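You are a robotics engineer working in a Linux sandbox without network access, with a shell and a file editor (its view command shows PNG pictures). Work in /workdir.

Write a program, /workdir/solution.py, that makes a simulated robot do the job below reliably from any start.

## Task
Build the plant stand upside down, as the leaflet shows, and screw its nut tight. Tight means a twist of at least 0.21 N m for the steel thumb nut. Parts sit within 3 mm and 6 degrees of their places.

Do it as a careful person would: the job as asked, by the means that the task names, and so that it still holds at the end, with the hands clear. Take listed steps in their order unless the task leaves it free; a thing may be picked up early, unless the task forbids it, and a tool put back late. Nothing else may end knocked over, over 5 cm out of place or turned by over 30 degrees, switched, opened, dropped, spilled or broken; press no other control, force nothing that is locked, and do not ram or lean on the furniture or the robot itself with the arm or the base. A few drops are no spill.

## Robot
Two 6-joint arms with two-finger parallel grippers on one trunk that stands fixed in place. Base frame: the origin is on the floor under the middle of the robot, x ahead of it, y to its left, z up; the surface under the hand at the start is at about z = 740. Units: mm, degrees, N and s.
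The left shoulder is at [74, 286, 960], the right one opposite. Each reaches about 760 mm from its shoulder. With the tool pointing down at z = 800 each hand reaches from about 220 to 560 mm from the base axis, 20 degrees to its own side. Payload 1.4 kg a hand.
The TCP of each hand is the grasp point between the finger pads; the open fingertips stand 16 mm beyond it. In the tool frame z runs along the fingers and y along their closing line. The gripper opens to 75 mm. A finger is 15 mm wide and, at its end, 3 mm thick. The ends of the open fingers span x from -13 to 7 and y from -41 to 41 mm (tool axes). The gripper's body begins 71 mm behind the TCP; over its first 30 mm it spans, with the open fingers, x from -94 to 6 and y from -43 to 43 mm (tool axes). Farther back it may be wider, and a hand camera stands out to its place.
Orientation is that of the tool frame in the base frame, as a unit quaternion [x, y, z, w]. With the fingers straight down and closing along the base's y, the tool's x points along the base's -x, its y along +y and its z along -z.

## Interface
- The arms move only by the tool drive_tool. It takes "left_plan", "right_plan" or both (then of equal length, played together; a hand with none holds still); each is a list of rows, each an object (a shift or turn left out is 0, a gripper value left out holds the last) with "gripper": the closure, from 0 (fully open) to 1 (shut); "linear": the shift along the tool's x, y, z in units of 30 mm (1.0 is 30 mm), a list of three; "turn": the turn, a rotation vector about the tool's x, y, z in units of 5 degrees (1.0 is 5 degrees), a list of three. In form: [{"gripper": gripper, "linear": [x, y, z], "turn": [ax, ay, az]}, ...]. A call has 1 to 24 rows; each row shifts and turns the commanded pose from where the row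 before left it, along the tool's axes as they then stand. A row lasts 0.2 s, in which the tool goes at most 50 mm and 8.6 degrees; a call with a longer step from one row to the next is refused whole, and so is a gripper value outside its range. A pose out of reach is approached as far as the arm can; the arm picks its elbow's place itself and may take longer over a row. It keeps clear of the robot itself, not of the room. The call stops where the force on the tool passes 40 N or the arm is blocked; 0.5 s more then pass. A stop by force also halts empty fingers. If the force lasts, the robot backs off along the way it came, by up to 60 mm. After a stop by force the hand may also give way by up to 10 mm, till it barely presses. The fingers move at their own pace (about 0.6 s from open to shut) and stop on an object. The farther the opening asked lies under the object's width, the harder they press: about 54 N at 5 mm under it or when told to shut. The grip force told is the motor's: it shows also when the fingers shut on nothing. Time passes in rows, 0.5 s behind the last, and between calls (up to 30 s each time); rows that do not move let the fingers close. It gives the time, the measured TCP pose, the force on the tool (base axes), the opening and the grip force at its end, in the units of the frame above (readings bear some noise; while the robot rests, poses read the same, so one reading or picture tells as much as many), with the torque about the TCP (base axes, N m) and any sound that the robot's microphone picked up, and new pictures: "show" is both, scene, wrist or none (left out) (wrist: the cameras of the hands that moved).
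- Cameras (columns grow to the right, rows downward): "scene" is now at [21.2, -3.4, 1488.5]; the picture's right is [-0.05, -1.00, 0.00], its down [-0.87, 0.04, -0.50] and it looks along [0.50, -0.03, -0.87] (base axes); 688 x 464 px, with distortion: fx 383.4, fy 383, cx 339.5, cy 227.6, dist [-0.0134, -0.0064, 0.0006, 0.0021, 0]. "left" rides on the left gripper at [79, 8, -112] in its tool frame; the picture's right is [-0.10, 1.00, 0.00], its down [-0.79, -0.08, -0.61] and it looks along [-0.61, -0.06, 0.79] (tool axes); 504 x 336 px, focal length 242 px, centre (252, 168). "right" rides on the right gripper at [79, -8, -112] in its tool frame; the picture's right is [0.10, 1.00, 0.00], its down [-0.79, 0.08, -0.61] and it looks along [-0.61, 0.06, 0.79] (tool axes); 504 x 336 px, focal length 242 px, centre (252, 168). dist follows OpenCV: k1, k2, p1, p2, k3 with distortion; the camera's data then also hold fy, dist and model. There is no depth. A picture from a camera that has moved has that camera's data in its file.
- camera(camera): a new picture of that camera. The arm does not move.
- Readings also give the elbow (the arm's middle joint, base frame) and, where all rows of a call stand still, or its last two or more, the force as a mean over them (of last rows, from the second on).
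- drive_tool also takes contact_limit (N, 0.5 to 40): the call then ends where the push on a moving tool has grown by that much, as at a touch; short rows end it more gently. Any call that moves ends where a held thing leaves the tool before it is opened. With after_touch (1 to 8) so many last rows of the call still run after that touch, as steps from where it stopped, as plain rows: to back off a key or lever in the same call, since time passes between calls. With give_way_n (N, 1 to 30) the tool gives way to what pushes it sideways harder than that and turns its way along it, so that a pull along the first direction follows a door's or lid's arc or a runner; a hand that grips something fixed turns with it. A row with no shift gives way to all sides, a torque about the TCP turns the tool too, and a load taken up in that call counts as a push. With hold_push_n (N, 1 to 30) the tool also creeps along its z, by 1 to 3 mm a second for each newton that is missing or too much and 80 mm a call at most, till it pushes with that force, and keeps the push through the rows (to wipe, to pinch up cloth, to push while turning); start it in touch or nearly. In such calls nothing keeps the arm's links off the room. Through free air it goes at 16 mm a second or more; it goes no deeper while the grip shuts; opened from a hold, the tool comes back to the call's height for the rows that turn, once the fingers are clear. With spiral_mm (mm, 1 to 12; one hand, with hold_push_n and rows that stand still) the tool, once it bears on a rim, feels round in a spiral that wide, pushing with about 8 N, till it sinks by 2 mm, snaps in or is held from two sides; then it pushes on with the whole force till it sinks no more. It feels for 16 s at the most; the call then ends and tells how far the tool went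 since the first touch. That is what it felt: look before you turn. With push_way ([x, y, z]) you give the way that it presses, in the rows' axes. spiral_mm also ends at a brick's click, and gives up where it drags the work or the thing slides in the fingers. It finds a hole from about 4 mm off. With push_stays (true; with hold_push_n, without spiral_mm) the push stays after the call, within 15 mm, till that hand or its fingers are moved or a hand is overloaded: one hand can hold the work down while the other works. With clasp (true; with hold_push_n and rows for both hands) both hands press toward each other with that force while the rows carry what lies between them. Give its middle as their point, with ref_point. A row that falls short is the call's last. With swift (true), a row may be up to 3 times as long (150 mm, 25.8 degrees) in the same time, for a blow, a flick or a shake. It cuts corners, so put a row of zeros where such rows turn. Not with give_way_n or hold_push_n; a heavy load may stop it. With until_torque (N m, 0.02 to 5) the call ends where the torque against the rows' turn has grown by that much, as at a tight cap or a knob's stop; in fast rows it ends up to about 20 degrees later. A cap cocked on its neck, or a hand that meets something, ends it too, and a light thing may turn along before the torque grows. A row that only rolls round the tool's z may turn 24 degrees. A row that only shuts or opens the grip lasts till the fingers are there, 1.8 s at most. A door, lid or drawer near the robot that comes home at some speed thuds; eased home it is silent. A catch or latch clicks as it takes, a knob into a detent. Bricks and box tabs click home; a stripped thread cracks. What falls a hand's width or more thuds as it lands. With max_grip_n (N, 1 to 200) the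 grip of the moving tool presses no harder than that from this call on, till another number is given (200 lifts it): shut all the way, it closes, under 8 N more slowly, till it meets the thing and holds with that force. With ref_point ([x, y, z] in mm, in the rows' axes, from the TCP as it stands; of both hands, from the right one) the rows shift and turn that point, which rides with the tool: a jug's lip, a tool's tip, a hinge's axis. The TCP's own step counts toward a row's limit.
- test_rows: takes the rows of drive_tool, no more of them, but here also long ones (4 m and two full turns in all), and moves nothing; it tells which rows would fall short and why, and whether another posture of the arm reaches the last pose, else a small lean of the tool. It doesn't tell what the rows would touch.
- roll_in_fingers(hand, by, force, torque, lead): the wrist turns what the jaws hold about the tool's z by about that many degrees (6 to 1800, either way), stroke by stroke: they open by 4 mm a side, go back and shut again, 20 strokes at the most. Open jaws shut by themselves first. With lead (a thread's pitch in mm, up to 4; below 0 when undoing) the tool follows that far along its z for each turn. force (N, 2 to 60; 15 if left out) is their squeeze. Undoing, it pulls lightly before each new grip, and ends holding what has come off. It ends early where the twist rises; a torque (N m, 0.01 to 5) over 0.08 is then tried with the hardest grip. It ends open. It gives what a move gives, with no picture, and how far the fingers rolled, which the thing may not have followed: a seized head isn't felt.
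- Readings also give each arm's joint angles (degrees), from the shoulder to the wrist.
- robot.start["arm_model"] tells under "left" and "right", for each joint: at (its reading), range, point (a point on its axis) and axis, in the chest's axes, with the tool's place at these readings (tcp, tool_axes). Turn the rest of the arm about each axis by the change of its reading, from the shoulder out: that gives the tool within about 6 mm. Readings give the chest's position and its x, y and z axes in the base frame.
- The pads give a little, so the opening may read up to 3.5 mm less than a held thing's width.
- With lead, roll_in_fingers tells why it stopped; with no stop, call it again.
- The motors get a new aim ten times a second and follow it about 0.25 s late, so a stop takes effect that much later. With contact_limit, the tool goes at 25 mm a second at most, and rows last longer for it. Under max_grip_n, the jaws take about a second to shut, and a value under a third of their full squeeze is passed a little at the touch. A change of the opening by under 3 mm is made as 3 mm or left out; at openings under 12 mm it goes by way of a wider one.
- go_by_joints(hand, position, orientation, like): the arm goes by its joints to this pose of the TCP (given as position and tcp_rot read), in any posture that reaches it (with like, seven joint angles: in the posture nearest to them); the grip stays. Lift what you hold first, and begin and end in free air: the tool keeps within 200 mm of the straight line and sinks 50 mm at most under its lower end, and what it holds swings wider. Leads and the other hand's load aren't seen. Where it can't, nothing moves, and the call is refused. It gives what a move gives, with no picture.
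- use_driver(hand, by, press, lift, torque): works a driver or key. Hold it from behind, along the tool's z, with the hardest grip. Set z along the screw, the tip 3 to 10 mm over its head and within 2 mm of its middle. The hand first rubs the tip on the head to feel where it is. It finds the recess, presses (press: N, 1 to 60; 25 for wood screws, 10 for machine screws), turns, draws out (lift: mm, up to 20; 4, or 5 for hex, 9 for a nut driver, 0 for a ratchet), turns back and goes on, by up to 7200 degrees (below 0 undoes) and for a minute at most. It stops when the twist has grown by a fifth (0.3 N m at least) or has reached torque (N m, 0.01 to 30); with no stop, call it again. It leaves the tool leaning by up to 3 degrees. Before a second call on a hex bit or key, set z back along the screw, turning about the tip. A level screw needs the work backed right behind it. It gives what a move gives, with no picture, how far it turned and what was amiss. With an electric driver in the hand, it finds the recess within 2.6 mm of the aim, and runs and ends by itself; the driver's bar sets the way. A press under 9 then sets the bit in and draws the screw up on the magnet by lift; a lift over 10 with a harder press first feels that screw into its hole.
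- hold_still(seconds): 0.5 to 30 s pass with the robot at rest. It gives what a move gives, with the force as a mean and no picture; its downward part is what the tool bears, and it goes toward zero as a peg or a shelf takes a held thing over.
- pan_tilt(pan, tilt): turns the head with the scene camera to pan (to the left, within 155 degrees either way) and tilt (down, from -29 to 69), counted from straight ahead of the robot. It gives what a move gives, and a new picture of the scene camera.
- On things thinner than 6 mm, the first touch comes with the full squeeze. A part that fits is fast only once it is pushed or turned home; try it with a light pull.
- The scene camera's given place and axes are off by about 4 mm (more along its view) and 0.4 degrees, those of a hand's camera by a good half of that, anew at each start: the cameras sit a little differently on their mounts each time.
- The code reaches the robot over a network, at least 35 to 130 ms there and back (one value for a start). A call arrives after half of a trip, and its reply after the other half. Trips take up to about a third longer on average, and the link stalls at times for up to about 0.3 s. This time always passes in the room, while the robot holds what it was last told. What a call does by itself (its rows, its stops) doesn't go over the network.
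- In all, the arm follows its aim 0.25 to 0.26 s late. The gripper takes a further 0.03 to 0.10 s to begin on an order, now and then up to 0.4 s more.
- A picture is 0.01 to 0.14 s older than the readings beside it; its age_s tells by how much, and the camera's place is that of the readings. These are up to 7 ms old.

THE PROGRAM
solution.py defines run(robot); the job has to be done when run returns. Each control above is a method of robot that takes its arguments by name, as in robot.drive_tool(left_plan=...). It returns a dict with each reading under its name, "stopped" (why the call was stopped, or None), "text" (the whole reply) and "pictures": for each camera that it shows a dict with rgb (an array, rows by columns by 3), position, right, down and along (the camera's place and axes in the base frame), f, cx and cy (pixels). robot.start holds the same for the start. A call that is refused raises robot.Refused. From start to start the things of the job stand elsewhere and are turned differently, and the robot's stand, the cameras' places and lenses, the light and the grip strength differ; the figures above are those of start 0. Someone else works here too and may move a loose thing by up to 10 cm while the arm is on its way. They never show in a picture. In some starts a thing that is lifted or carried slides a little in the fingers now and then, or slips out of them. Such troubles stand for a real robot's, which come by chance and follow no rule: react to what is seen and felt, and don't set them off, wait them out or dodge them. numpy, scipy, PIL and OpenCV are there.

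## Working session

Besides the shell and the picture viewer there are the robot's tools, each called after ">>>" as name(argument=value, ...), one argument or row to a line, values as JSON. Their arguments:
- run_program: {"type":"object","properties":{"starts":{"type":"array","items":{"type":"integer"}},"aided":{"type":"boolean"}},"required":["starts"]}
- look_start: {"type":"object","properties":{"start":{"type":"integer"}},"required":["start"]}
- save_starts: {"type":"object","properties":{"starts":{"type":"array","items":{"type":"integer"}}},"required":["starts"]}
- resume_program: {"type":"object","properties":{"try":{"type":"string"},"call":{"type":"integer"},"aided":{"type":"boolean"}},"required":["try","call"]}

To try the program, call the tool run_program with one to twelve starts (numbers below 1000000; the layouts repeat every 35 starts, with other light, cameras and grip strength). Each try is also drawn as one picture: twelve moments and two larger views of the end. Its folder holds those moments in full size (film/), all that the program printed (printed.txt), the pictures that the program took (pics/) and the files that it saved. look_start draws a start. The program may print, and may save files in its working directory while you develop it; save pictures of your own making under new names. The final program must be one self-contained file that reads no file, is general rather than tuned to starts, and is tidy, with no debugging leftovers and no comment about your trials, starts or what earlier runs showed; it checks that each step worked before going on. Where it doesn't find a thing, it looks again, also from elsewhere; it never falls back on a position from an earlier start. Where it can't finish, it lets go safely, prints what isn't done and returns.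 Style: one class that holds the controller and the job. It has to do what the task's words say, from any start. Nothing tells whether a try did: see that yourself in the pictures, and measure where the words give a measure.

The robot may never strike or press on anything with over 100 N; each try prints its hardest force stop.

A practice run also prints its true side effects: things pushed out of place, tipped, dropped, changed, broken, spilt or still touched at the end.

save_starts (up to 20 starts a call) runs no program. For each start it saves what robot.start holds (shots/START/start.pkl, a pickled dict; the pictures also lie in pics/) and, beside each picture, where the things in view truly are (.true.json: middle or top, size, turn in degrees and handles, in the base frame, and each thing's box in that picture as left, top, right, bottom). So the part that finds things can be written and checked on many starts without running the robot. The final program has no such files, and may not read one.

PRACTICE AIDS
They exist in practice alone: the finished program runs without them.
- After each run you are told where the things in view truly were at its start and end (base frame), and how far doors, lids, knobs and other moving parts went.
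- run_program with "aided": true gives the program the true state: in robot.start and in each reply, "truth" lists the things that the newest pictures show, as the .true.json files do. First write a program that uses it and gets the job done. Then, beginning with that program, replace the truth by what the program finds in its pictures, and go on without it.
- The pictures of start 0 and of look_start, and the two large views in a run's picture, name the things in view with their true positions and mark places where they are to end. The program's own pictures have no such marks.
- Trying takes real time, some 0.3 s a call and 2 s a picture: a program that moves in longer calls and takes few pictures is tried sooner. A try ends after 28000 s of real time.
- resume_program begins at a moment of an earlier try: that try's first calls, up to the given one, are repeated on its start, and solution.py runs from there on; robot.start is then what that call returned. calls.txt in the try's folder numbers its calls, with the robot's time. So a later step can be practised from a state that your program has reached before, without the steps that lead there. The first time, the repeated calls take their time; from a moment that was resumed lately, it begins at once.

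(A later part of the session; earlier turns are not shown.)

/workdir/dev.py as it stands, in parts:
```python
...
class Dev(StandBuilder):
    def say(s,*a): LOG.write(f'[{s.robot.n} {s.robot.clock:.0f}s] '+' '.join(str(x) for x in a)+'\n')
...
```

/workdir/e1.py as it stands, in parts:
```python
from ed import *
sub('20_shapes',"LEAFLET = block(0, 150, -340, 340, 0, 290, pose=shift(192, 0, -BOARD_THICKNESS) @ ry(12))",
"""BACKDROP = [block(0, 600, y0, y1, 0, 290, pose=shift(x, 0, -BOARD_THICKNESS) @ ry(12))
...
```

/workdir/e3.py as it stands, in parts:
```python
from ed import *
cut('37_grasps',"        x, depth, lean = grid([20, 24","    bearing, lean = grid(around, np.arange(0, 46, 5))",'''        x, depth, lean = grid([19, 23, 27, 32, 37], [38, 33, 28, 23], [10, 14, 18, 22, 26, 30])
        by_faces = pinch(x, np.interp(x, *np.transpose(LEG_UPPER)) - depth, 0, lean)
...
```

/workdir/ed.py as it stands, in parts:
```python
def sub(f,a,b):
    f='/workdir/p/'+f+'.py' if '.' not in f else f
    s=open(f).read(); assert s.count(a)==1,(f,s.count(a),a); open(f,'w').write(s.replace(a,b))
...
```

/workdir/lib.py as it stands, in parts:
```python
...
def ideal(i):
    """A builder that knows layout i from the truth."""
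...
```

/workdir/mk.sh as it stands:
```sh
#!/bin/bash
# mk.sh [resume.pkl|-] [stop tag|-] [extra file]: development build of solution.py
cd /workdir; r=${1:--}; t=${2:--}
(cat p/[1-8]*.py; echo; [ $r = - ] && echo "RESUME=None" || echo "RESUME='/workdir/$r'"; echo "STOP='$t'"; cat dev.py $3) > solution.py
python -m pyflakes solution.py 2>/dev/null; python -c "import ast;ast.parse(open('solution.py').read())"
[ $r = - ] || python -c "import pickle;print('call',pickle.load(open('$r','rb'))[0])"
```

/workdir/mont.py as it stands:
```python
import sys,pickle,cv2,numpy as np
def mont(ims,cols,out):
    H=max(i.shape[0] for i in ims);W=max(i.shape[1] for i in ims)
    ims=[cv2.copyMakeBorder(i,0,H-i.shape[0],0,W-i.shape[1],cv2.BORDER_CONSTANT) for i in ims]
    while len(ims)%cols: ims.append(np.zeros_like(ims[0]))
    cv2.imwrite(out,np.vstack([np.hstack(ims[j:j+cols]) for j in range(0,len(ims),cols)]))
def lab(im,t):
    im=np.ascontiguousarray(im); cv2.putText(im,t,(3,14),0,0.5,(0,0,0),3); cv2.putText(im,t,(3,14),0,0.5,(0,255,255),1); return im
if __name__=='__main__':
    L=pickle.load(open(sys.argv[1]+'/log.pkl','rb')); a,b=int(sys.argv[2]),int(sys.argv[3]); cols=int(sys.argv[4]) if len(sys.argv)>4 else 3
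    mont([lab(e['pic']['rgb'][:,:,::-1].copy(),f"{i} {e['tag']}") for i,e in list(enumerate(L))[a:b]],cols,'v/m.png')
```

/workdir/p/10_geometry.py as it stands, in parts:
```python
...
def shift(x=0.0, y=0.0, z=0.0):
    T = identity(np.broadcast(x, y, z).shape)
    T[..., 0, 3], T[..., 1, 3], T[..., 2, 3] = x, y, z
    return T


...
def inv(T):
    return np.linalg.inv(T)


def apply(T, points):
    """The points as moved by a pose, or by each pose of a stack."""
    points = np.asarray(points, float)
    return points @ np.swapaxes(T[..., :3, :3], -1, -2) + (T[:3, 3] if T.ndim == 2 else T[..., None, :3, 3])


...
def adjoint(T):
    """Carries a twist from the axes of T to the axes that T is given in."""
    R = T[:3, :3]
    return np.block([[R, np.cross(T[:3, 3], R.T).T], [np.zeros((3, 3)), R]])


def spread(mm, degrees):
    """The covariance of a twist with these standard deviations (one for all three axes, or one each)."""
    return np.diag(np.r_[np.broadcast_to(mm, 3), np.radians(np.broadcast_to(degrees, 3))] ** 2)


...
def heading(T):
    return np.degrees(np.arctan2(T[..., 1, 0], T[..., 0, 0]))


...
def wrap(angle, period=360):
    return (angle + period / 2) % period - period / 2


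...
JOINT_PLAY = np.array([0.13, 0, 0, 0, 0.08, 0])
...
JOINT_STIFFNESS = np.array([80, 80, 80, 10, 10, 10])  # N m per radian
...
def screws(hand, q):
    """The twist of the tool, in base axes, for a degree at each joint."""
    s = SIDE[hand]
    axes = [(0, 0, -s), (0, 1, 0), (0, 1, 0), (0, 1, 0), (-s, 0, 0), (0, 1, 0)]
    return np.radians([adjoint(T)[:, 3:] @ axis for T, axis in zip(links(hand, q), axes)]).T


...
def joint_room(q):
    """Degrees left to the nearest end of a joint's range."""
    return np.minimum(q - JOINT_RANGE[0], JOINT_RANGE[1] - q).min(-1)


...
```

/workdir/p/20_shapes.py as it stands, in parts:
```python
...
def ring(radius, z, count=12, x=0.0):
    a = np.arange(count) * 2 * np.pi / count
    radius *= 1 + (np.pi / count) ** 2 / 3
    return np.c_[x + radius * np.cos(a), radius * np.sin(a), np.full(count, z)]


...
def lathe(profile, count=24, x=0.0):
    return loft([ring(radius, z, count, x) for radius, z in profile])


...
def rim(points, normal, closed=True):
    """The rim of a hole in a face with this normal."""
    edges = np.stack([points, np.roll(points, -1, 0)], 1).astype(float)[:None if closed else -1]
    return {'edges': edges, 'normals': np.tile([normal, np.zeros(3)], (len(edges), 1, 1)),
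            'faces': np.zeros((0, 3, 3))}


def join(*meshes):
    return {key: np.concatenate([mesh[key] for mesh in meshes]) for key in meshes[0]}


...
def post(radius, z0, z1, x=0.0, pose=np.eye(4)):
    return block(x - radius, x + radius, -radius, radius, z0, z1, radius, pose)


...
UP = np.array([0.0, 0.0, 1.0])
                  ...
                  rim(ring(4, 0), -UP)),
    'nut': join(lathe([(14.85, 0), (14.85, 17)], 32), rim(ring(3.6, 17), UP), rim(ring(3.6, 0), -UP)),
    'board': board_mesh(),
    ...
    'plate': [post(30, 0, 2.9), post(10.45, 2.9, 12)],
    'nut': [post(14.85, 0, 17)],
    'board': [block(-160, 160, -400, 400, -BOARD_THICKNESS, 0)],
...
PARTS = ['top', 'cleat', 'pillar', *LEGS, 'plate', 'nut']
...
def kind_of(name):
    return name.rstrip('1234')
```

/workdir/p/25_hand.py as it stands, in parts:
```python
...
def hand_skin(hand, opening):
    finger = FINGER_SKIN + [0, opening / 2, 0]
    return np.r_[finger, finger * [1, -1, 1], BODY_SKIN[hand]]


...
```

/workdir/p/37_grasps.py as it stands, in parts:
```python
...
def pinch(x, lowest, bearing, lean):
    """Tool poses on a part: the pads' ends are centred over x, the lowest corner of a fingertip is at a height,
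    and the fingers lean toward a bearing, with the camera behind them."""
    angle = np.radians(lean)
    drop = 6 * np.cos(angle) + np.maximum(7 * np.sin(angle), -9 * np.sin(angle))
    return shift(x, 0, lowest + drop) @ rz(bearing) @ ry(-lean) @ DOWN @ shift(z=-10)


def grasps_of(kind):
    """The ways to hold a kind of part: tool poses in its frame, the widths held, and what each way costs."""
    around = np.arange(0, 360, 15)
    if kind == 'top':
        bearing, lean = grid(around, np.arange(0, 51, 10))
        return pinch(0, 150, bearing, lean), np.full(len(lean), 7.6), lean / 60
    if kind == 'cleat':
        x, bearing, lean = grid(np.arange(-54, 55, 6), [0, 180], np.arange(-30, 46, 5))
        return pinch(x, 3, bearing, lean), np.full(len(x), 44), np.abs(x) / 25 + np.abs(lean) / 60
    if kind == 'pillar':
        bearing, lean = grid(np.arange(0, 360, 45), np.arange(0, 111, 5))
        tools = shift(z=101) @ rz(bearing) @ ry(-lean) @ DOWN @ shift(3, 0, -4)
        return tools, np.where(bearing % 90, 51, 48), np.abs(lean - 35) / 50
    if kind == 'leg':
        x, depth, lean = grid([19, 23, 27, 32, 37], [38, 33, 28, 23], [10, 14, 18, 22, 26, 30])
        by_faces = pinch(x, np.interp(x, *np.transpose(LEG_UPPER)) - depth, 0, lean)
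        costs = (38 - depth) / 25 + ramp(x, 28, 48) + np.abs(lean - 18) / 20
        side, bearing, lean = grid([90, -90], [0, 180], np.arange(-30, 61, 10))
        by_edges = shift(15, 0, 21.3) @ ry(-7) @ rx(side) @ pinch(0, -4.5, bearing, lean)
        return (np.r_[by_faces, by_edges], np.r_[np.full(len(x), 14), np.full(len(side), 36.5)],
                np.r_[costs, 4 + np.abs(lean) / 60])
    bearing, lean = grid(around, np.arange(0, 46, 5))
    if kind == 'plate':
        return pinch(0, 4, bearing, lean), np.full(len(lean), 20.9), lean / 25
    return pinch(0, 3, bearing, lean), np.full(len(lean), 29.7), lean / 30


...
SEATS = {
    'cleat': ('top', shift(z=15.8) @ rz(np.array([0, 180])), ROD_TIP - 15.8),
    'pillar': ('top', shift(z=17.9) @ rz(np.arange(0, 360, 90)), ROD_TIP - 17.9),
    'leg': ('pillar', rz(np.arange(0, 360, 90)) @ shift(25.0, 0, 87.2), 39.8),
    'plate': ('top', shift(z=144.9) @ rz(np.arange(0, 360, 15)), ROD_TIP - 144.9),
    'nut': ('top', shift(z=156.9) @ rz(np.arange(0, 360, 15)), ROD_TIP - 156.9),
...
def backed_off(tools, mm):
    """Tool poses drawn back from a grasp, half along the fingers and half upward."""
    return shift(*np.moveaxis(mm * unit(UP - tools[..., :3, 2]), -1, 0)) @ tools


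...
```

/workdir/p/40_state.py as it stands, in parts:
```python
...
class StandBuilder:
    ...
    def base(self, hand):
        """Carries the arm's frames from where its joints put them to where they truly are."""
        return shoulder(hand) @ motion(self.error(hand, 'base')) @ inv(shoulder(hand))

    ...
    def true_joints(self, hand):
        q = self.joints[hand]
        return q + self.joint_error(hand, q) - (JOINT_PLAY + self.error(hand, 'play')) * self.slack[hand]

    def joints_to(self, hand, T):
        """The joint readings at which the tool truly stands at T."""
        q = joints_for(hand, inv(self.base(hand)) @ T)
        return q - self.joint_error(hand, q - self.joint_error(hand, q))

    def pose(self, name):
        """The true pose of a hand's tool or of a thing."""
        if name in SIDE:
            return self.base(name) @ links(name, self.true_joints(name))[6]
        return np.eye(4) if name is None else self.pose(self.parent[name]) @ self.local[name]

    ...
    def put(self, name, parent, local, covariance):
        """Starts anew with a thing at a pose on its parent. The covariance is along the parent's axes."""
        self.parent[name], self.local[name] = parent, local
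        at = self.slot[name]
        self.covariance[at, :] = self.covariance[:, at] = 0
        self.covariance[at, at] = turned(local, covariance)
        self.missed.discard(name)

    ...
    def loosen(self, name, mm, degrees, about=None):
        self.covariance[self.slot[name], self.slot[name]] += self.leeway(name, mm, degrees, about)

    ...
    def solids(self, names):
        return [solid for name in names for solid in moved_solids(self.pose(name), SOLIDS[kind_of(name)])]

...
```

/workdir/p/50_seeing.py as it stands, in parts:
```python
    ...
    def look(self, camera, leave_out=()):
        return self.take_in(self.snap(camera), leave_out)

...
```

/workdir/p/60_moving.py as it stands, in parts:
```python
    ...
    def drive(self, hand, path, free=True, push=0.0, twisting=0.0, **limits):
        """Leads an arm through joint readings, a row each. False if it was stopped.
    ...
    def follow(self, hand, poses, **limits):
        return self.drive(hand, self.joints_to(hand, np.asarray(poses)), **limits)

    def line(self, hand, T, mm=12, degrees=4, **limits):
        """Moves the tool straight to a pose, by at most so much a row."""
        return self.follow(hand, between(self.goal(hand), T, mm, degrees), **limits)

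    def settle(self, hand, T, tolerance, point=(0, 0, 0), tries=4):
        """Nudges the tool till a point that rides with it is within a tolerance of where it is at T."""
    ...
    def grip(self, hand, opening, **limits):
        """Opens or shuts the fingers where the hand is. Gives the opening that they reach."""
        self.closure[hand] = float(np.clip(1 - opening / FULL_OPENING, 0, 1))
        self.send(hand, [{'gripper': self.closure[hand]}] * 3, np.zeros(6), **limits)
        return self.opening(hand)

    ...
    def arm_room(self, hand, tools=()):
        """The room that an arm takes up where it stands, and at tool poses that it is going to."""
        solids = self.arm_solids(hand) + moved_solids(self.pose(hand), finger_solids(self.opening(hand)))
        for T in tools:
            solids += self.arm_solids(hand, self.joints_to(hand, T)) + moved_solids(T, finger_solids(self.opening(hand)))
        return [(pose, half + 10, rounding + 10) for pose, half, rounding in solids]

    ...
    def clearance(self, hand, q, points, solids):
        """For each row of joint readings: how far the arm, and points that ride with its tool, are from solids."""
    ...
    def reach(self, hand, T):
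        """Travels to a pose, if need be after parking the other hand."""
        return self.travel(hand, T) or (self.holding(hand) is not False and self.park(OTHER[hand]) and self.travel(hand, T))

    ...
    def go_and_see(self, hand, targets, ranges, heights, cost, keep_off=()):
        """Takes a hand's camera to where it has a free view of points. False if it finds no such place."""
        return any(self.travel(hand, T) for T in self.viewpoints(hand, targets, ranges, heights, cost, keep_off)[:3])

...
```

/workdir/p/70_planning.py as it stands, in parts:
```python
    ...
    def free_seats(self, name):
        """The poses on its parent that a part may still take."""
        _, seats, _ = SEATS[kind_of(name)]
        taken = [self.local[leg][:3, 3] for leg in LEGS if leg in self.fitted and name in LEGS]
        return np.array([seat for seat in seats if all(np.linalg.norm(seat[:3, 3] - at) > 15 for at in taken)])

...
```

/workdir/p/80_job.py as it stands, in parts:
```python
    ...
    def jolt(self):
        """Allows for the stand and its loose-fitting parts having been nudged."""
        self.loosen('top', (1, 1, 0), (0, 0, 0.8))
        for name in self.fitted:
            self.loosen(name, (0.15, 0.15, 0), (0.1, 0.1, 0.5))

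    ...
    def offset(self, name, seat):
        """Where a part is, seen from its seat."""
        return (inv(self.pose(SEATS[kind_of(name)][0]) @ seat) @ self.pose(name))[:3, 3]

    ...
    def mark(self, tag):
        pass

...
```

```bash
cd /workdir; cat p/80_job.py p/90_run.py; cat x3.py; cat t6.py; cat lib.py
```

```text
    # ------------------------------------------------------------ finding the parts

    def loose(self):
        return [name for name in PARTS if name not in self.fitted and self.parent.get(name, 'board') == 'board']

    def survey(self):
        """Looks over the table with the scene camera, and searches for the parts that are not where expected."""
        for hand in SIDE:
            self.park(hand)
        picture = self.look('scene')
        for name in self.loose():
            if name not in self.local or name in self.missed:
                self.find(picture, name)

    def begin(self):
        """Finds the board and the parts, and learns how far the arms' readings are off."""
        picture = self.note('scene', self.reply['pictures']['scene'])
        for pan in (0, -45, 45, None):
            if self.find_board(picture):
                break
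            if pan is None:
                raise RuntimeError('the board is not found')
            picture = self.note('scene', self.robot.pan_tilt(pan=pan, tilt=58)['pictures']['scene'])
        self.find(picture, 'top')
        for hand in SIDE:
            self.park(hand)
        x, y, _ = apply(self.pose('board'), (0, 70, 0))
        reply = self.robot.pan_tilt(pan=float(np.degrees(np.arctan2(y, x))), tilt=60)
        self.covariance[self.slot['scene', 'mount'], self.slot['scene', 'mount']] += spread(1, 0.15)
        picture = self.take_in(self.note('scene', reply['pictures']['scene']), ['top'])
        for name in self.loose():
            self.find(picture, name)
        for hand in SIDE:
            self.calibrate(hand)

    def calibrate(self, hand):
        """Looks at the board from three sides, so that the filter learns an arm's errors."""
        targets = apply(self.pose('board'), [(20, 170 * SIDE[hand], 20)])
        ahead = (targets[0] - shoulder(hand)[:3, 3]) * [1, 1, 0]
        for aside, height, reach in ((0, 60, 400), (-60, 45, 350), (60, 45, 350)):
            wanted = apply(rz(aside), unit(ahead)) * np.cos(np.radians(height)) - UP * np.sin(np.radians(height))
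            if self.go_and_see(hand, targets, [reach, reach + 50], [height - 10, height, height + 10],
                               lambda sights: 6 * np.linalg.norm(sights - wanted, axis=1)):
                self.look(hand)
        if self.doubt(hand) > 10:
            raise RuntimeError(f'the {hand} camera does not make out the board')
        self.park(hand)

    def nearest_hand(self, point):
        hands = [hand for hand in SIDE if not self.held(hand)]
        return min(hands, key=lambda hand: np.linalg.norm(point - shoulder(hand)[:3, 3]))

    def search_near(self, name, point, reach):
        """Searches for a part with a hand's camera that looks at a point from this far."""
        hand = self.nearest_hand(point)
        if not self.held(OTHER[hand]):
            self.park(OTHER[hand])
        if self.opening(hand) < 60:
            self.grip(hand, FULL_OPENING)
        if not self.go_and_see(hand, point[None], [reach, reach + 40, reach + 90], [40, 50, 60, 70],
                               lambda sights: 2 * sights[:, 2] + self.rng.uniform(0, 0.3, len(sights))):
            return False
        return self.find(self.look(hand, self.riders(name)), name)

    def locate(self, name):
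        """Makes sure from close by how a loose part lies. If it is not there, searches the whole table."""
        for x, y in [(None, None)] * 3 + [(0, 380), (-60, 130), (60, -100), (0, -400), (-120, 500), (130, 500)]:
            if name in self.local and name not in self.missed:
                middle = apply(self.pose(name), MIDDLE[kind_of(name)])
                if self.search_near(name, middle, 300 if name == 'top' else 210):
                    return
                self.missed.add(name)
            if x is None:
                self.survey()
            else:
                self.search_near(name, apply(self.pose('board'), (x, y, 0)), 360)
        raise RuntimeError(f'the {name} is not found')

    # ------------------------------------------------------------ taking and letting go

    def take(self, name, hand, grasp, width):
        """Grips a part. False if it is not where it was, or the fingers do not close on it."""
        kind = kind_of(name)
        self.make_room(hand, [backed_off(self.pose(name) @ grasp, mm) for mm in (0, 45)])
        if abs(self.opening(hand) - opening_for(kind, width)) > 4:
            self.grip(hand, opening_for(kind, width))
        if not self.reach(hand, backed_off(self.pose(name) @ grasp, 45)):
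            self.unreached[hand].append(self.pose(name) @ grasp)
            return False
        if self.parent[name] == 'board':
            self.loosen(name, (2.5, 2.5, 0), (0, 0, 2.5))
        self.look(hand)
        if name in self.missed:
            return False
        reached = self.line(hand, backed_off(self.pose(name) @ grasp, 14))
        self.look(hand)
        reached = reached and self.line(hand, self.pose(name) @ grasp, mm=5)
        if reached:
            self.settle(hand, self.pose(name) @ grasp, 1.3)
        else:
            self.unreached[hand].append(self.pose(name) @ grasp)
        if not reached or abs(self.grip(hand, 0) - width + 1) > 3:
            self.let_go(hand, width)
            self.missed.add(name)
            return False
        tool = self.pose(hand)
        self.attach(name, hand)
        self.loosen(name, (0.6, 2, 0.6), (1.5, 0.7, 1.5), tool)
        self.constrain(hand, name, grasp, (20, 0.3, 20), (3 if kind in ROUND else 0.5, 20, 3 if kind in ROUND else 0.5))
        self.width[hand] = self.opening(hand)
        return True

    def holding(self, hand):
        """Whether the fingers are still on what they took; None if they took nothing. A lost part counts as missed."""
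        name = self.held(hand)
        if name and (abs(self.opening(hand) - self.width[hand]) > 2.5 or 'left the tool' in str(self.reply['stopped'])):
            self.attach(name, 'board')
            self.missed.add(name)
        return name and bool(self.held(hand))

    def let_go(self, hand, width):
        """Takes the strain out of an arm, opens its fingers and draws them back."""
        self.drive(hand, [self.joints[hand]], free=False)
        self.grip(hand, min(width + 14, FULL_OPENING))
        self.line(hand, backed_off(self.goal(hand), 45))

    def measure_held(self, hand, *cameras):
        """Measures a held part anew, since it may have slid in the fingers."""
        self.loosen(self.held(hand), (0.7, 0.15, 0.7), (0.3, 1.0, 0.3), self.pose(hand))
        for camera in cameras:
            self.look(camera)

    def jolt(self):
        """Allows for the stand and its loose-fitting parts having been nudged."""
        self.loosen('top', (1, 1, 0), (0, 0, 0.8))
        for name in self.fitted:
            self.loosen(name, (0.15, 0.15, 0), (0.1, 0.1, 0.5))

    def move_stand(self, target):
        """Carries the stand by its rod, low over the board."""
        way = self.stand_way(target)
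        choice = None if way is None else self.choose('top', way[None, ::max(len(way) // 4, 1)])
        if not choice or not self.take('top', *choice[1:4]):
            return
        hand = choice[1]
        grasp = inv(self.local['top'])
        weight = self.load(hand)[0]
        self.follow(hand, [self.goal(hand)] * 3, free=False, push=np.array([0.7, 0.4, 0.1]) * weight)
        self.line(hand, way[0] @ grasp)
        if self.holding(hand) and self.follow(hand, np.r_[way, way[-1:]] @ grasp):
            self.line(hand, way[-1] @ grasp)
            down = between(way[-1], shift(z=-1) @ target, 3, 4)
            self.follow(hand, np.r_[down, [down[-1]] * 3] @ grasp, free=False,
                        push=np.r_[np.zeros(len(down)), 0.3, 0.6, 0.9] * weight)
        if self.holding(hand):
            self.attach('top', 'board')
            self.put('top', 'board', level(self.local['top']), spread((3, 3, 0.3), (0.25, 0.25, 3)))
        self.let_go(hand, 20)
        self.look(hand)

    # ------------------------------------------------------------ fitting

    def offset(self, name, seat):
        """Where a part is, seen from its seat."""
        return (inv(self.pose(SEATS[kind_of(name)][0]) @ seat) @ self.pose(name))[:3, 3]

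    def height(self, name, seat):
        return self.offset(name, seat)[2]

    def tool_over(self, name, seat, height, aside=(0, 0)):
        """The tool pose at which a held part is at a height over its seat."""
        return self.pose(SEATS[kind_of(name)][0]) @ seat @ shift(*aside, height) @ inv(self.local[name])

    def watch(self, name, seat, height):
        """Brings the free hand's camera to where it sees, from the side, how a held part meets the stand."""
        hand = self.parent[name]
        spot = self.pose(SEATS[kind_of(name)][0]) @ seat @ shift(z=height)
        targets = apply(spot, WATCHED[kind_of(name)])
        own = unit((targets.mean(0) - self.eye(hand)[:3, 3]) * [1, 1, 0])
        seated = self.tool_over(name, seat, 0)
        needed = self.arm_room(hand, [self.tool_over(name, seat, height), seated, backed_off(seated, 45)])
        if self.opening(OTHER[hand]) < 70:
            self.grip(OTHER[hand], FULL_OPENING)
        if self.go_and_see(OTHER[hand], targets, [180, 210, 240, 280, 330], [5, 15, 25, 35, 45],
                           lambda sights: 3 * (sights @ own) ** 2 + 3 * np.abs(sights[:, 2] + 0.35), needed):
            return [OTHER[hand]]
        return []

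    def within_reach(self, name, seat):
        """Whether a part is still held, and so that its hand can lead it to a seat."""
        hand = self.parent[name]
        return hand in SIDE and self.holding(hand) and bool(self.choose(name, self.ways_in(name, seat[None]), [hand]))

    def enter(self, name, seat, gate, watchers):
        """Leads a held part past the height at which it meets its hole or pins. False if it stays on the rim.

        Each dab that ends on the rim rules out the spots around it; the next goes where the hole is likeliest.
        """
        hand = self.parent[name]
        spots = np.stack(grid(*[np.arange(-4, 4.1, 0.4)] * 2), -1)
        apart = np.linalg.norm(spots[:, None] - spots, axis=2)
        outward = (0.5 * (name in LEGS), 0)
        odds = np.exp(-np.linalg.norm(spots - outward, axis=1) / 0.6)
        for dab in range(10):
            if dab % 2 == 0:
                self.line(hand, self.tool_over(name, seat, gate + 6, outward), mm=6)
                self.measure_held(hand, hand, *watchers)
            if not self.within_reach(name, seat):
                return False
            aside = spots[np.argmax(np.exp(-apart ** 2 / 2) @ odds)]
            heights = gate + np.array([5, 4, 2, 0, -2, -4, -4.5, -5])
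            way = np.r_[between(self.goal(hand), self.tool_over(name, seat, heights[0], aside), 5, 2),
                        [self.tool_over(name, seat, z, aside) for z in heights[1:]]]
            self.follow(hand, way, free=False, push=np.r_[np.zeros(len(way) - 3), 0.5, 1, 1.5])
            rim = self.offset(name, seat)
            if rim[2] > gate + 4 or np.linalg.norm(rim[:2]) > 6:
                return False
            if rim[2] > gate - 3:
                circle = rim[:2] + 1.5 * apply(rz(np.arange(0, 360, 60)), (1, 0, 0))[:, 0, :2]
                self.follow(hand, [self.tool_over(name, seat, rim[2] - 3, at) for at in [*circle, rim[:2]]],
                            free=False, push=2.5)
            if self.height(name, seat) < gate - 3:
                return bool(self.holding(hand))
            odds *= 1 - 0.9 * np.exp(-(np.linalg.norm(spots - rim[:2], axis=1) / 1.3) ** 4)
            self.jolt()
        return False

    def lower(self, name, seat):
        """Slides a held part down its rod, pins or slot, with as much push as it resists with, till it stops."""
        hand = self.parent[name]
        push, step, stalls = 0.5, 8.0, 0
        for _ in range(30):
            before = self.height(name, seat)
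            wanted = max(before - step, min(before, 0) - 1)
            heights = np.linspace(before, wanted, int(step / 5) + 3)[1:]
            rocking = rz(1.5 * stalls * np.sin(np.linspace(0, 2 * np.pi, len(heights))))
            self.follow(hand, [self.tool_over(name, seat @ rock, z) for rock, z in zip(rocking, heights)], free=False, push=push)
            now = self.height(name, seat)
            stalls = stalls + 1 if before - now < 0.7 else 0
            if not self.holding(hand) or stalls > (0 if now < 1.2 else 4):
                return
            push = np.clip(push + 0.3 * (now - wanted) + bool(stalls), 2 if now < 4 else 0.5, 6)
            step = np.clip(1.5 * (before - now) + 3, 3 + 4 * bool(stalls), 24)

    def hover(self, name, seat):
        """Brings a held part over its seat, with room for it to slide in the fingers, and measures it there."""
        hand, depth = self.parent[name], SEATS[kind_of(name)][2]
        self.make_room(hand, [self.tool_over(name, seat, z) for z in (depth + 16, depth / 2, 0)])
        tools = np.array([self.tool_over(name, seat, depth + above) for above in (28, 22, 15)])
        if not self.reach(hand, tools[np.argmax(np.minimum(joint_room(self.joints_to(hand, tools)), 8))]):
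            return False
        self.jolt()
        self.measure_held(hand, hand)
        return self.within_reach(name, seat)

    def fit_part(self, name, seat):
        """Leads a held part to a seat and lets it go there. If it does not go in, it is lifted clear again."""
        hand, gate = self.parent[name], GATES[kind_of(name)]
        parent, _, depth = SEATS[kind_of(name)]
        if not self.hover(name, seat):
            return
        if gate < depth - 1:
            self.line(hand, self.tool_over(name, seat, depth + 6))
            self.line(hand, self.tool_over(name, seat, gate + 20), mm=8)
        watchers = self.watch(name, seat, gate)
        self.measure_held(hand, *watchers)
        self.mark(f'{name}_gate')
        if not self.within_reach(name, seat) or not self.enter(name, seat, gate, watchers):
            rise = depth + 20 - self.height(name, seat) if self.held(hand) else 30
            self.line(hand, shift(z=rise) @ self.pose(hand), mm=6)
            return
        self.lower(name, seat)
        self.attach(name, parent)
        self.fitted.append(name)
        self.let_go(hand, self.width[hand])
        self.put(name, parent, seat, spread((0.4, 0.4, 2), (0.5, 0.7, 1.5)))
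        self.jolt()
        for camera in [hand, *watchers]:
            self.look(camera)
        self.say(name, 'seated at', self.offset(name, seat))

    def add(self, name):
        """Fetches a part and fits it."""
        for _ in range(6):
            hand = self.parent.get(name)
            if hand not in SIDE:
                if hand != 'rack':
                    self.locate(name)
                choice = self.choose(name, self.ways_in(name))
                if not choice or choice[0] > EASY[kind_of(name)]:
                    target = self.choose_stand_move(name, choice[0] - 0.4 if choice else 12)
                    if target is not None:
                        self.locate('top')
                        self.move_stand(target)
                        choice = self.choose(name, self.ways_in(name))
                if not choice or not self.take(name, *choice[1:4]):
                    continue
                hand = choice[1]
                self.line(hand, shift(z=50) @ self.goal(hand), mm=8)
                if not self.holding(hand):
                    continue
                self.measure_held(hand, hand)
                self.mark(f'{name}_held')
            choice = self.choose(name, self.ways_in(name), [hand])
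            if not choice:
                raise RuntimeError(f'the {name} cannot be brought to its place')
            self.fit_part(name, self.free_seats(name)[choice[4]])
            if name in self.fitted:
                self.mark(f'{name}_done')
                return
        raise RuntimeError(f'the {name} is not fitted')

    def mark(self, tag):
        pass

    def build(self):
        if 'board' not in self.local:
            self.begin()
            self.mark('begun')
        for name in PARTS[1:-1]:
            if name not in self.fitted:
                self.add(name)


def run(robot):
    StandBuilder(robot).build()
def MAIN(b):
    for l,T in (('leg3',shift(454,-21,759)@rz(177)),('leg4',shift(367,-6,767)@rz(29))):
        b.fitted.remove(l); del b.local[l],b.parent[l]
    b.jolt(); b.jolt(); b.loosen('top',(3,3,0),(0,0,2))
    name='nut'; b.locate(name); c=b.choose(name,b.ways_in(name)); hand=c[1]
    assert b.take(name,*c[1:4]); b.line(hand,shift(z=50)@b.goal(hand),mm=8); b.measure_held(hand,hand); b.mark('nut_held')
    seat=b.free_seats(name)[b.choose(name,b.ways_in(name),[hand])[4]]; gate=GATES['nut']
    b.hover(name,seat); w=b.watch(name,seat,gate); b.measure_held(hand,*w)
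    b.enter(name,seat,gate,w); b.look(w[0]); b.lower(name,seat); b.look(w[0])
    b.attach(name,'top'); b.let_go(hand,30); b.loosen(name,(.5,.5,2),(1,1,5)); b.look(w[0]); b.look(hand); b.say('released at',b.offset(name,seat)); b.mark('nut_on')
    h='right'; best=None
    for a in range(0,360,15):
        G=pinch(0,3,a,0); r=joint_room(b.joints_to(h,b.pose(name)@rz(np.array([-50,0,50]))@G)).min()
        if best is None or r>best[0]: best=(r,G)
    b.say('room',best[0]); assert b.take(name,h,best[1],29.7); b.attach(name,'top')
    b.go_and_see('left',apply(b.pose(name),[(0,0,0),(0,0,10)]),[200,240,280],[5,15,25],lambda s:3*np.abs(s[:,2]+.25),b.arm_room(h,[b.pose(h)@rz(a) for a in (-60,-30,30,60)]))
    b.look('left'); b.mark('nut_gripped')
    for k in range(6):
        b.reply=b.robot.roll_in_fingers(hand=h,by=360,lead=1.25,torque=0.3); b.read(h,np.ones(6)*20); b.aim[h],b.wanted[h]=tool_reading(b.reply,h),b.joints[h]
        LOG.write(b.reply['text'][-400:]+'\n'); b.loosen(name,(.5,.5,2),(1,1,5)); b.jolt(); b.loosen('top',(2,2,0),(0,0,8)); b.look('left')
        b.say('nut',b.offset(name,seat),'tool',(inv(b.pose('top'))@b.pose(h))[:3,3],'top',b.pose('top')[:3,3],heading(b.pose('top')),b.joints[h])
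from lib import *
for i in ([int(a) for a in sys.argv[1:]] or range(35)):
    b=ideal(i); t=time.time(); s=f'{i:2d} '
    for n in PARTS[1:]:
        c=b.choose(n,b.ways_in(n))
        if not c or c[0]>EASY[kind_of(n)]:
            T=b.choose_stand_move(n,c[0]-.4 if c else 12)
            if T is not None:
                s+=f'[{T[0,3]:.0f},{T[1,3]:.0f},{wrap(heading(T)-heading(b.pose("top"))):.0f}]'; b.local['top']=inv(b.pose('board'))@T; c=b.choose(n,b.ways_in(n))
        s+=describe(b,n,c).replace('lean','').replace('leg','L')+' '
        p=SEATS[kind_of(n)][0]; b.put(n,p,b.free_seats(n)[c[4] if c else 0],spread(.1,.1)); b.fitted.append(n)
    print(s,f'{time.time()-t:.0f}s',flush=True)
import os,glob,pickle,sys,time,json
exec(''.join(open(f).read() for f in sorted(glob.glob('/workdir/p/[1-8]*.py'))))
from mont import mont,lab
np.set_printoptions(precision=2,suppress=True,linewidth=170)
def draw(pic,outs,box_=None,k=2,gamma=.8):
    x0,y0,x1,y1=box_ or (0,0,*pic['rgb'].shape[1::-1])
    im=pic['rgb'][y0:y1,x0:x1,::-1].astype(np.float32)/255
    im=(np.clip(cv2.resize(im,None,fx=k,fy=k,interpolation=cv2.INTER_CUBIC),0,1)**gamma*255).astype(np.uint8).copy()
    for uv in outs:
        for u,v in uv: cv2.circle(im,(int((u-x0+.5)*k*16-8),int((v-y0+.5)*k*16-8)),10 if k<3 else 16,(255,0,255),-1,cv2.LINE_AA,4)
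    return im
def start(i): return pickle.load(open(f'/workdir/shots/{i}/start.pkl','rb'))
def overlay(b,pic,box_=None,k=2,gamma=.8,text=''):
    v=inv(b.eye(pic['camera'])); im=draw(pic,[outline(pic,MESH[kind_of(n)],v@b.pose(n),b.screen(pic,[n]),3 if k>1.5 else 5)['pixels'] for n in b.local],box_,k,gamma)
    return lab(im,text)
class Fake:
    def __init__(s,st): s.start=st
def ideal(i):
    """A builder that knows layout i from the truth."""
    from g2 import true_world
    W=true_world(i); b=StandBuilder(Fake(start(i%35))); z=spread(.1,.1); b.covariance*=1e-4
    b.put('board',None,W['board'],z)
    for n,l in HOLDERS.items(): b.put(n,'board',l,z)
    for l in LEGS: b.put(l,'rack',IN_RACK[l],z)
    for n in('top','cleat','pillar','plate','nut'):
        if n not in W: W[n]=W['board']@shift(0,350,0)
        T=W[n]
        if n=='pillar' and W.get('pillar_tilt',0)>45: T=T@shift(z=63.5)@rz(90)@ry(W['pillar_tilt'])@shift(z=-63.5); T=shift(z=(752 if apply(T,[0,0,63.5])[2]>768 else 740)-apply(T,SKIN[n])[:,2].min())@T
        b.put(n,'board',inv(W['board'])@T,z)
    return b
def describe(b,n,c):
    if c is None: return f'{n}:NONE'
    G=c[2]; return f"{n}:{c[0]:.1f}{c[1][0]},lean{180-tilt(G):.0f}"+(f',x{G[0,3]:.0f}' if n=='cleat' else '')
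def load(run,n,st=None):
    """builder and picture at call n of a run"""
    d=glob.glob(f'/workdir/runs/{run}*')[0]; b=StandBuilder(Fake(start(0)))
    if isinstance(n,str): b.__dict__.update(pickle.load(open(f'{d}/st/{n}.pkl','rb'))[1]); return b
    s,p=pickle.load(open(f'{d}/pk/{n:03d}.pkl','rb')); b.__dict__.update(s); return b,p
```

View /workdir/start0/pics/000_scene.png

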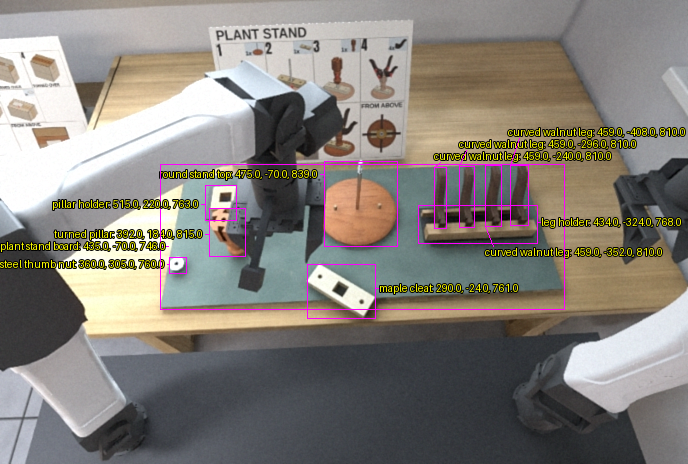

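```bash
cd /workdir; cat ed.py lg.sh ov.py n1.py; ls runs; ls runs/025*; cat runs/025*/log.txt | tail -50
```

```text
def sub(f,a,b):
    f='/workdir/p/'+f+'.py' if '.' not in f else f
    s=open(f).read(); assert s.count(a)==1,(f,s.count(a),a); open(f,'w').write(s.replace(a,b))
def cut(f,a,b,new):
    f='/workdir/p/'+f+'.py' if '.' not in f else f
    s=open(f).read(); assert s.count(a)==1,(f,s.count(a),a); i=s.index(a); j=s.index(b,i+1) if b else len(s); open(f,'w').write(s[:i]+new+s[j:])
#!/bin/bash
# lg.sh RUN [pattern]: short log
f=$(ls -d /workdir/runs/$1*|head -1)/log.txt
python3 - "$f" "${2:-}" <<'P'
import sys,re
for l in open(sys.argv[1]):
    l=l.rstrip()
    if ' look ' in l:
        h,_,rest=l.partition(' look '); keep=[w for w in rest.split() if not re.match(r'(board|rack|socket):',w)]
        l=h+' look '+' '.join(keep)
        if sys.argv[2]=='q' and 'MISSED' not in l: continue
    if sys.argv[2]=='q' and '    at ' in l: continue
    print(l[:200])
P
import sys,cv2
from mont import mont,lab
# ov.py run cols scale n[:x0,y0,x1,y1] ...  (crop in original pixels)
import glob
d=glob.glob(f'runs/{sys.argv[1]}*')[0]; ims=[]
for a in sys.argv[4:]:
    n,_,c=a.partition(':'); im=cv2.imread(f'{d}/ov/{int(n):03d}.jpg')
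    if c: x0,y0,x1,y1=[2*int(v) for v in c.split(',')]; im=im[y0:y1,x0:x1]
    k=float(sys.argv[3])/2; ims.append(lab(cv2.resize(im,None,fx=k,fy=k,interpolation=cv2.INTER_AREA if k<1 else cv2.INTER_CUBIC),n))
mont(ims,int(sys.argv[2]),'v/m.png')
from lib import *
ims=[]
for a in sys.argv[2:]:
    run,n=a.split(':'); b,p=load(run,int(n)); name=sys.argv[1]; c=project(p,apply(inv(b.eye(p['camera']))@b.pose(name),MIDDLE[kind_of(name)])).astype(int)
    r=32; q=padded(p,60); ims.append(lab(draw(q,[],(c[0]+60-r,c[1]+60-r,c[0]+60+r,c[1]+60+r),5,.7),a))
mont(ims,4,'v/m.png')
002_start1
004_start1
005_start14
006_start1
007_start1
008_start36
009_start106
009_start36
009_start71
010_start40
011_start43
012_start43
013_start43
014_start43
015_start43
016_start43
017_start43
018_start44
019_start44
020_start44
021_start36
022_start36
023_start36
024_start36
025_start36
calls.txt
film
film.png
log.txt
ov
pics
pk
printed.txt
sends.pkl
solution.py
st
[300 494s] look left doubt 0.5 board:0.90/54/0 socket:0.80/213/1 top:0.51/111/3 WIDE-top:0.49/111/1 
[300 494s] find nut True [470.7 127.3 752.7] yaw -4 tilt 2 nut:0.75/65/0
[300 494s] take nut right lean 40 [-4.5 -4.5 19.8]
[305 506s] look right doubt 0.4 board:0.97/54/0 socket:0.90/240/0 nut:0.70/79/2 
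[307 507s] look right doubt 0.4 board:0.96/48/0 socket:0.87/203/0 nut:0.73/90/0 
[313 513s]  took True gap 28.6 [ 0.2  0.   0.3 -0.1 -0.1 -0. ]
[315 515s] look right doubt 0.4 board:0.98/46/1 socket:0.90/189/1 nut:0.67/70/1 
[315 515s] MARK nut_held
[317 520s] look right doubt 0.5 board:0.88/53/1 rack:0.70/220/1 top:0.86/19/0 pillar:0.83/32/1 leg1:0.67/142/10 leg2:0.64/113/8 plate:0.80/169/10 nut:0.59/71/1 
[319 526s] SLID nut left [-2.9 -0.  -0.9  0.1 -4.7  0. ]
[319 526s] look left doubt 0.4 board:0.73/44/5 rack:0.57/275/1 top:0.58/159/5 cleat:0.89/75/8 pillar:0.67/165/4 leg1:0.45/75/7 WIDE-leg1:0.52/74/4 leg2:0.85/92/12 plate:0.74/155/2 nut:0.29/23/1 nut:0.62/18/0 
[320 528s]    at [ 3.   0.6  7.1  0.1 -0.2  0.1] want [0.1 0.1 6. ] push 0.0
[321 528s] SLID nut right [ 4.5 -0.1 -1.8  0.1  2.3  0.1]
[321 528s] look right doubt 0.4 board:0.83/28/1 rack:0.72/190/2 top:0.80/32/4 pillar:0.84/82/2 leg1:0.72/141/0 leg2:0.56/183/6 plate:0.82/175/3 nut:0.45/65/4 nut:0.72/73/0 
[322 528s] SLID nut left [-3.9 -0.  -1.   0.2  3.8 -0.6]
[322 528s] look left doubt 0.4 board:0.76/40/0 rack:0.57/275/0 top:0.57/145/1 cleat:0.89/75/4 pillar:0.68/164/1 leg1:0.37/53/2 WIDE-leg1:0.41/58/1 leg2:0.83/91/2 plate:0.73/150/2 nut:0.35/24/3 nut:0.73/14/0 MISSED leg1
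[323 531s]    at [ 0.7 -0.9 -4.1  0.1 -0.1 -0.1] want [-0.   0.1 -5. ] push 1.5
[323 531s] enter nut True
[324 531s] look left doubt 0.4 board:0.75/40/0 rack:0.58/275/0 top:0.56/140/0 cleat:0.91/76/2 pillar:0.67/164/4 leg1:0.36/48/4 leg2:0.78/82/3 plate:0.75/134/2 MISSED leg1
[325 533s]    at [ 1.1  0.5 -4.6  0.3 -0.5  0.3] want [  0.    0.  -12.1] push 0.5
[326 534s]    at [ 0.5 -0.  -5.   0.4 -0.6  0.4] want [  0.    0.  -11.6] push 3.8
[327 536s]    at [ 1.  -0.1 -5.3  0.3 -0.7  0.2] want [  0.   0. -12.] push 6.0
[328 537s]    at [ 1.1  0.  -5.4  0.3 -0.8  0.3] want [  0.    0.  -12.3] push 6.0
[329 538s]    at [ 1.1  0.1 -5.5  0.4 -0.7  0.3] want [  0.    0.  -12.4] push 6.0
[330 538s] look left doubt 0.4 board:0.77/40/0 rack:0.59/276/1 top:0.59/138/1 cleat:0.88/76/3 pillar:0.67/165/4 leg1:0.27/39/1 leg2:0.83/75/1 plate:0.68/132/8 MISSED leg1
[334 542s] look left doubt 0.4 board:0.72/40/0 rack:0.56/275/0 top:0.55/138/0 cleat:0.90/76/1 pillar:0.65/165/2 leg1:0.45/95/16 WIDE-leg1:0.53/96/4 leg2:0.87/91/1 plate:0.68/134/5 nut:0.66/77/4 
[335 542s] look right doubt 0.4 board:0.85/23/0 rack:0.73/186/0 pillar:0.88/46/5 leg1:0.66/130/16 leg2:0.66/164/6 plate:0.83/132/4 nut:0.71/78/6 
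[335 542s] released at [1.  0.  6.9]
[335 542s] MARK nut_on
[335 542s] room 7.044011957127424
[335 542s] take nut right lean 0 [-0. -0. 19.]
   [338] drive_tool: right hand out of reach, approached as far as the arm can: row 9 (row 9: joint 4 at its end (1 is at the shoulder); short by 8.0 mm and 7.0 degrees)
[338 550s] TRAVEL FAILED right [ 400.9 -123.3  980.1]
   [339] drive_tool: right hand out of reach, approached as far as the arm can: row 2 (row 2: joint 4 at its end (1 is at the shoulder); short by 4.0 mm and 3.0 degrees)
[339 552s] TRAVEL FAILED right [ 400.9 -123.3  980.1]
[339 552s]  took False gap 55.6 
Traceback (most recent call last):
  File "solution.py", line 2006, in run
    try: MAIN(b)
         ~~~~^^^
  File "solution.py", line 2025, in MAIN
    b.say('room',best[0]); assert b.take(name,h,best[1],29.7); b.attach(name,'top')
                                  ~~~~~~^^^^^^^^^^^^^^^^^^^^^
AssertionError
[339 552s] END ['cleat', 'pillar', 'leg1', 'leg2', 'plate']
```

```bash
cd /workdir; export OMP_NUM_THREADS=1 OPENBLAS_NUM_THREADS=1
python - <<'E'
from ed import *
sub('20_shapes',"""    'nut': join(lathe([(14.85, 0), (14.85, 17)], 32), rim(ring(3.6, 17), UP), rim(ring(3.6, 0), -UP)),""",
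"""    'nut': join(lathe([(9.1, 0), (9.1, 4.4)]), lathe([(14.8, 4.4), (14.8, 17.1)], 32), rim(ring(3.7, 17.1), UP),
                rim(ring(4.2, 0), -UP)),""")
sub('20_shapes',"""'nut': [post(14.85, 0, 17)],""","""'nut': [post(9.1, 0, 4.4), post(14.8, 4.4, 17.1)],""")
sub('37_grasps',"pinch(0, 3, bearing, lean), np.full(len(lean), 29.7), lean / 30","pinch(0, 3.5, bearing, lean), np.full(len(lean), 29.6), lean / 30")
E
cat > t8.py <<'E'
from lib import *
b=ideal(1)
for n in PARTS[1:]:
    p=SEATS[kind_of(n)][0]; b.put(n,p,b.free_seats(n)[0],spread(.1,.1)); b.fitted.append(n)
for r in (300,340,380,420,460,500,540):
    b.local['top']=inv(b.pose('board'))@shift(60+r*.94,-300+r*.34,752)
    s=f'r {r}: '
    for lean in (0,10,15,20,25,30):
        a=np.arange(-180,180,5); tools=shift(*b.pose('nut')[:3,3])@shift(z=7)@pinch(0,3.5,a+20,lean); q=b.joints_to('right',tools)
        sol=b.solids([n for n in PARTS if n not in('nut','plate')]); pts=hand_skin('right',42); 
        cl=b.clearance('right',b.joints_to('right',shift(z=-7)@tools),pts[pts[:,2]<-5],sol)
        ok=(joint_room(q)>6)&(cl>6); s+=f' L{lean}: {ok.sum()*5} (cl {cl[joint_room(q)>6].min() if (joint_room(q)>6).any() else 0:.0f})'
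    print(s)
E
python t8.py
```

```text
r 300:  L0: 235 (cl 19) L10: 225 (cl 23) L15: 225 (cl 23) L20: 215 (cl 23) L25: 205 (cl 23) L30: 205 (cl 23)
r 340:  L0: 235 (cl 19) L10: 225 (cl 23) L15: 225 (cl 23) L20: 215 (cl 23) L25: 205 (cl 23) L30: 205 (cl 23)
r 380:  L0: 235 (cl 19) L10: 225 (cl 23) L15: 225 (cl 23) L20: 215 (cl 23) L25: 205 (cl 23) L30: 195 (cl 23)
r 420:  L0: 150 (cl 19) L10: 225 (cl 23) L15: 205 (cl 23) L20: 195 (cl 23) L25: 185 (cl 23) L30: 185 (cl 23)
r 460:  L0: 30 (cl 19) L10: 145 (cl 23) L15: 165 (cl 23) L20: 165 (cl 23) L25: 165 (cl 23) L30: 165 (cl 23)
r 500:  L0: 0 (cl 0) L10: 0 (cl 0) L15: 55 (cl 23) L20: 115 (cl 23) L25: 135 (cl 23) L30: 145 (cl 23)
r 540:  L0: 0 (cl 0) L10: 0 (cl 0) L15: 0 (cl 0) L20: 0 (cl 0) L25: 60 (cl 23) L30: 95 (cl 23)
```

```bash
cd /workdir; export OMP_NUM_THREADS=1 OPENBLAS_NUM_THREADS=1
cat > x4.py <<'E'
def excess(b,h):
    q=b.joints[h]; short=b.wanted[h]+b.way[h]*JOINT_PLAY-q
    tau=JOINT_STIFFNESS*np.radians(short)
    axis=adjoint(b.pose('top'))[:,5]
    rate=np.linalg.solve(adjoint(b.base(h))@screws(h,b.true_joints(h))*180/np.pi,axis)
    return -tau@rate
def MAIN(b):
    h='right'; name='nut'; seat=SEATS['nut'][1][0]
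    def tools(bear,lean=15): return shift(*b.pose('top')[:3,3])@shift(z=156.9)@pinch(0,4,bear,lean)
    a=np.arange(200,-160,-8.); T=tools(a); ok=joint_room(b.joints_to(h,T))>12; a=a[ok]; a=a[len(a)//2-10:len(a)//2+11]; b.say('bearings',a[0],a[-1])
    b.grip(h,48); assert b.reach(h,backed_off(tools(a[len(a)//2]),30)); b.look(h)
    b.line(h,tools(a[len(a)//2]),mm=6); b.follow(h,tools(a[len(a)//2::-1]))
    w=b.go_and_see('left',apply(b.pose(name),[(0,0,0),(0,0,-7)]),[200,240,280],[5,15,25],lambda s:3*np.abs(s[:,2]+.15),b.arm_room(h,tools(a[::4])))
    b.look('left'); b.mark('ready')
    for k in range(18):
        b.settle(h,tools(a[0]),1.0)
        g=b.grip(h,0); out=[]
        for part in np.array_split(a[1:],4):
            b.follow(h,tools(part),free=False,push=1.5); out.append(f"{excess(b,h):.2f}/{b.reply[h+'_ft_torque'][2]:.2f}")
        b.drive(h,[b.joints[h]],free=False); b.grip(h,42); b.follow(h,tools(a[::-1]))
        y=heading(b.pose('top')); b.loosen(name,(.2,.2,.6),(.3,.3,0)); b.jolt(); b.loosen('top',(1,1,0),(0,0,2)); b.look('left'); b.look(h)
        b.say('STROKE',k,g,out,'nut',b.offset(name,seat),'top',b.pose('top')[:3,3],f"{heading(b.pose('top')):.1f}")
        b.mark(f'stroke{k}')
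        if abs(wrap(heading(b.pose('top'))-y))>4 or 'top' in b.missed: break
E
./mk.sh runs/025_start36/st/nut_on.pkl - x4.py
```

```text
call 335
```

>>> resume_program(
  try="025_start36",
  call=335,
)

```text
start 36: the program ran to its end; ended at 831 s after 198 calls; force stops 0; side effects: none; picture: runs/026_start36/film.png
truly, at the start (base frame, mm): round stand top middle [527.0, -132.0, 839.0], turned -89.0 degrees; maple cleat middle [362.0, -39.0, 761.0], turned -89.0 degrees; turned pillar middle [495.0, 291.0, 803.0], turned 13.0 degrees; curved walnut leg middle [514.0, -303.0, 810.0], turned 1.0 degrees; curved walnut leg middle [514.0, -359.0, 810.0], turned 1.0 degrees; curved walnut leg middle [515.0, -415.0, 810.0], turned 1.0 degrees; curved walnut leg middle [516.0, -471.0, 810.0], turned 1.0 degrees; brass leg plate middle [588.0, 36.0, 758.0], turned -110.0 degrees; steel thumb nut middle [467.0, 123.0, 760.0], turned -59.0 degrees; leg holder middle [490.0, -387.0, 768.0], turned -89.0 degrees; pillar holder middle [563.0, 158.0, 763.0], turned -89.0 degrees
truly, at the end (base frame, mm): round stand top middle [383.0, -103.0, 839.0], turned 125.0 degrees; maple cleat middle [383.0, -103.0, 777.0], turned 125.0 degrees; turned pillar middle [383.0, -103.0, 833.0], turned -147.0 degrees; curved walnut leg middle [418.0, -157.0, 904.0], turned -57.0 degrees; curved walnut leg middle [329.0, -138.0, 904.0], turned -147.0 degrees; curved walnut leg middle [462.0, -18.0, 759.0], turned 164.0 degrees; curved walnut leg middle [411.0, 17.0, 767.0], turned 64.0 degrees; brass leg plate middle [383.0, -103.0, 903.0], turned -94.0 degrees; steel thumb nut middle [383.0, -103.0, 917.0], turned -160.0 degrees; plant stand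 board middle [487.0, -133.0, 746.0], turned -89.0 degrees; pillar holder middle [563.0, 158.0, 763.0], turned -89.0 degrees; leg holder middle [490.0, -386.0, 768.0], turned -89.0 degrees; plant stand leaflet middle [798.0, -30.0, 873.0], turned -95.0 degrees
fitted ['cleat', 'pillar', 'leg1', 'leg2', 'plate'] real 424s cpu 7s
```

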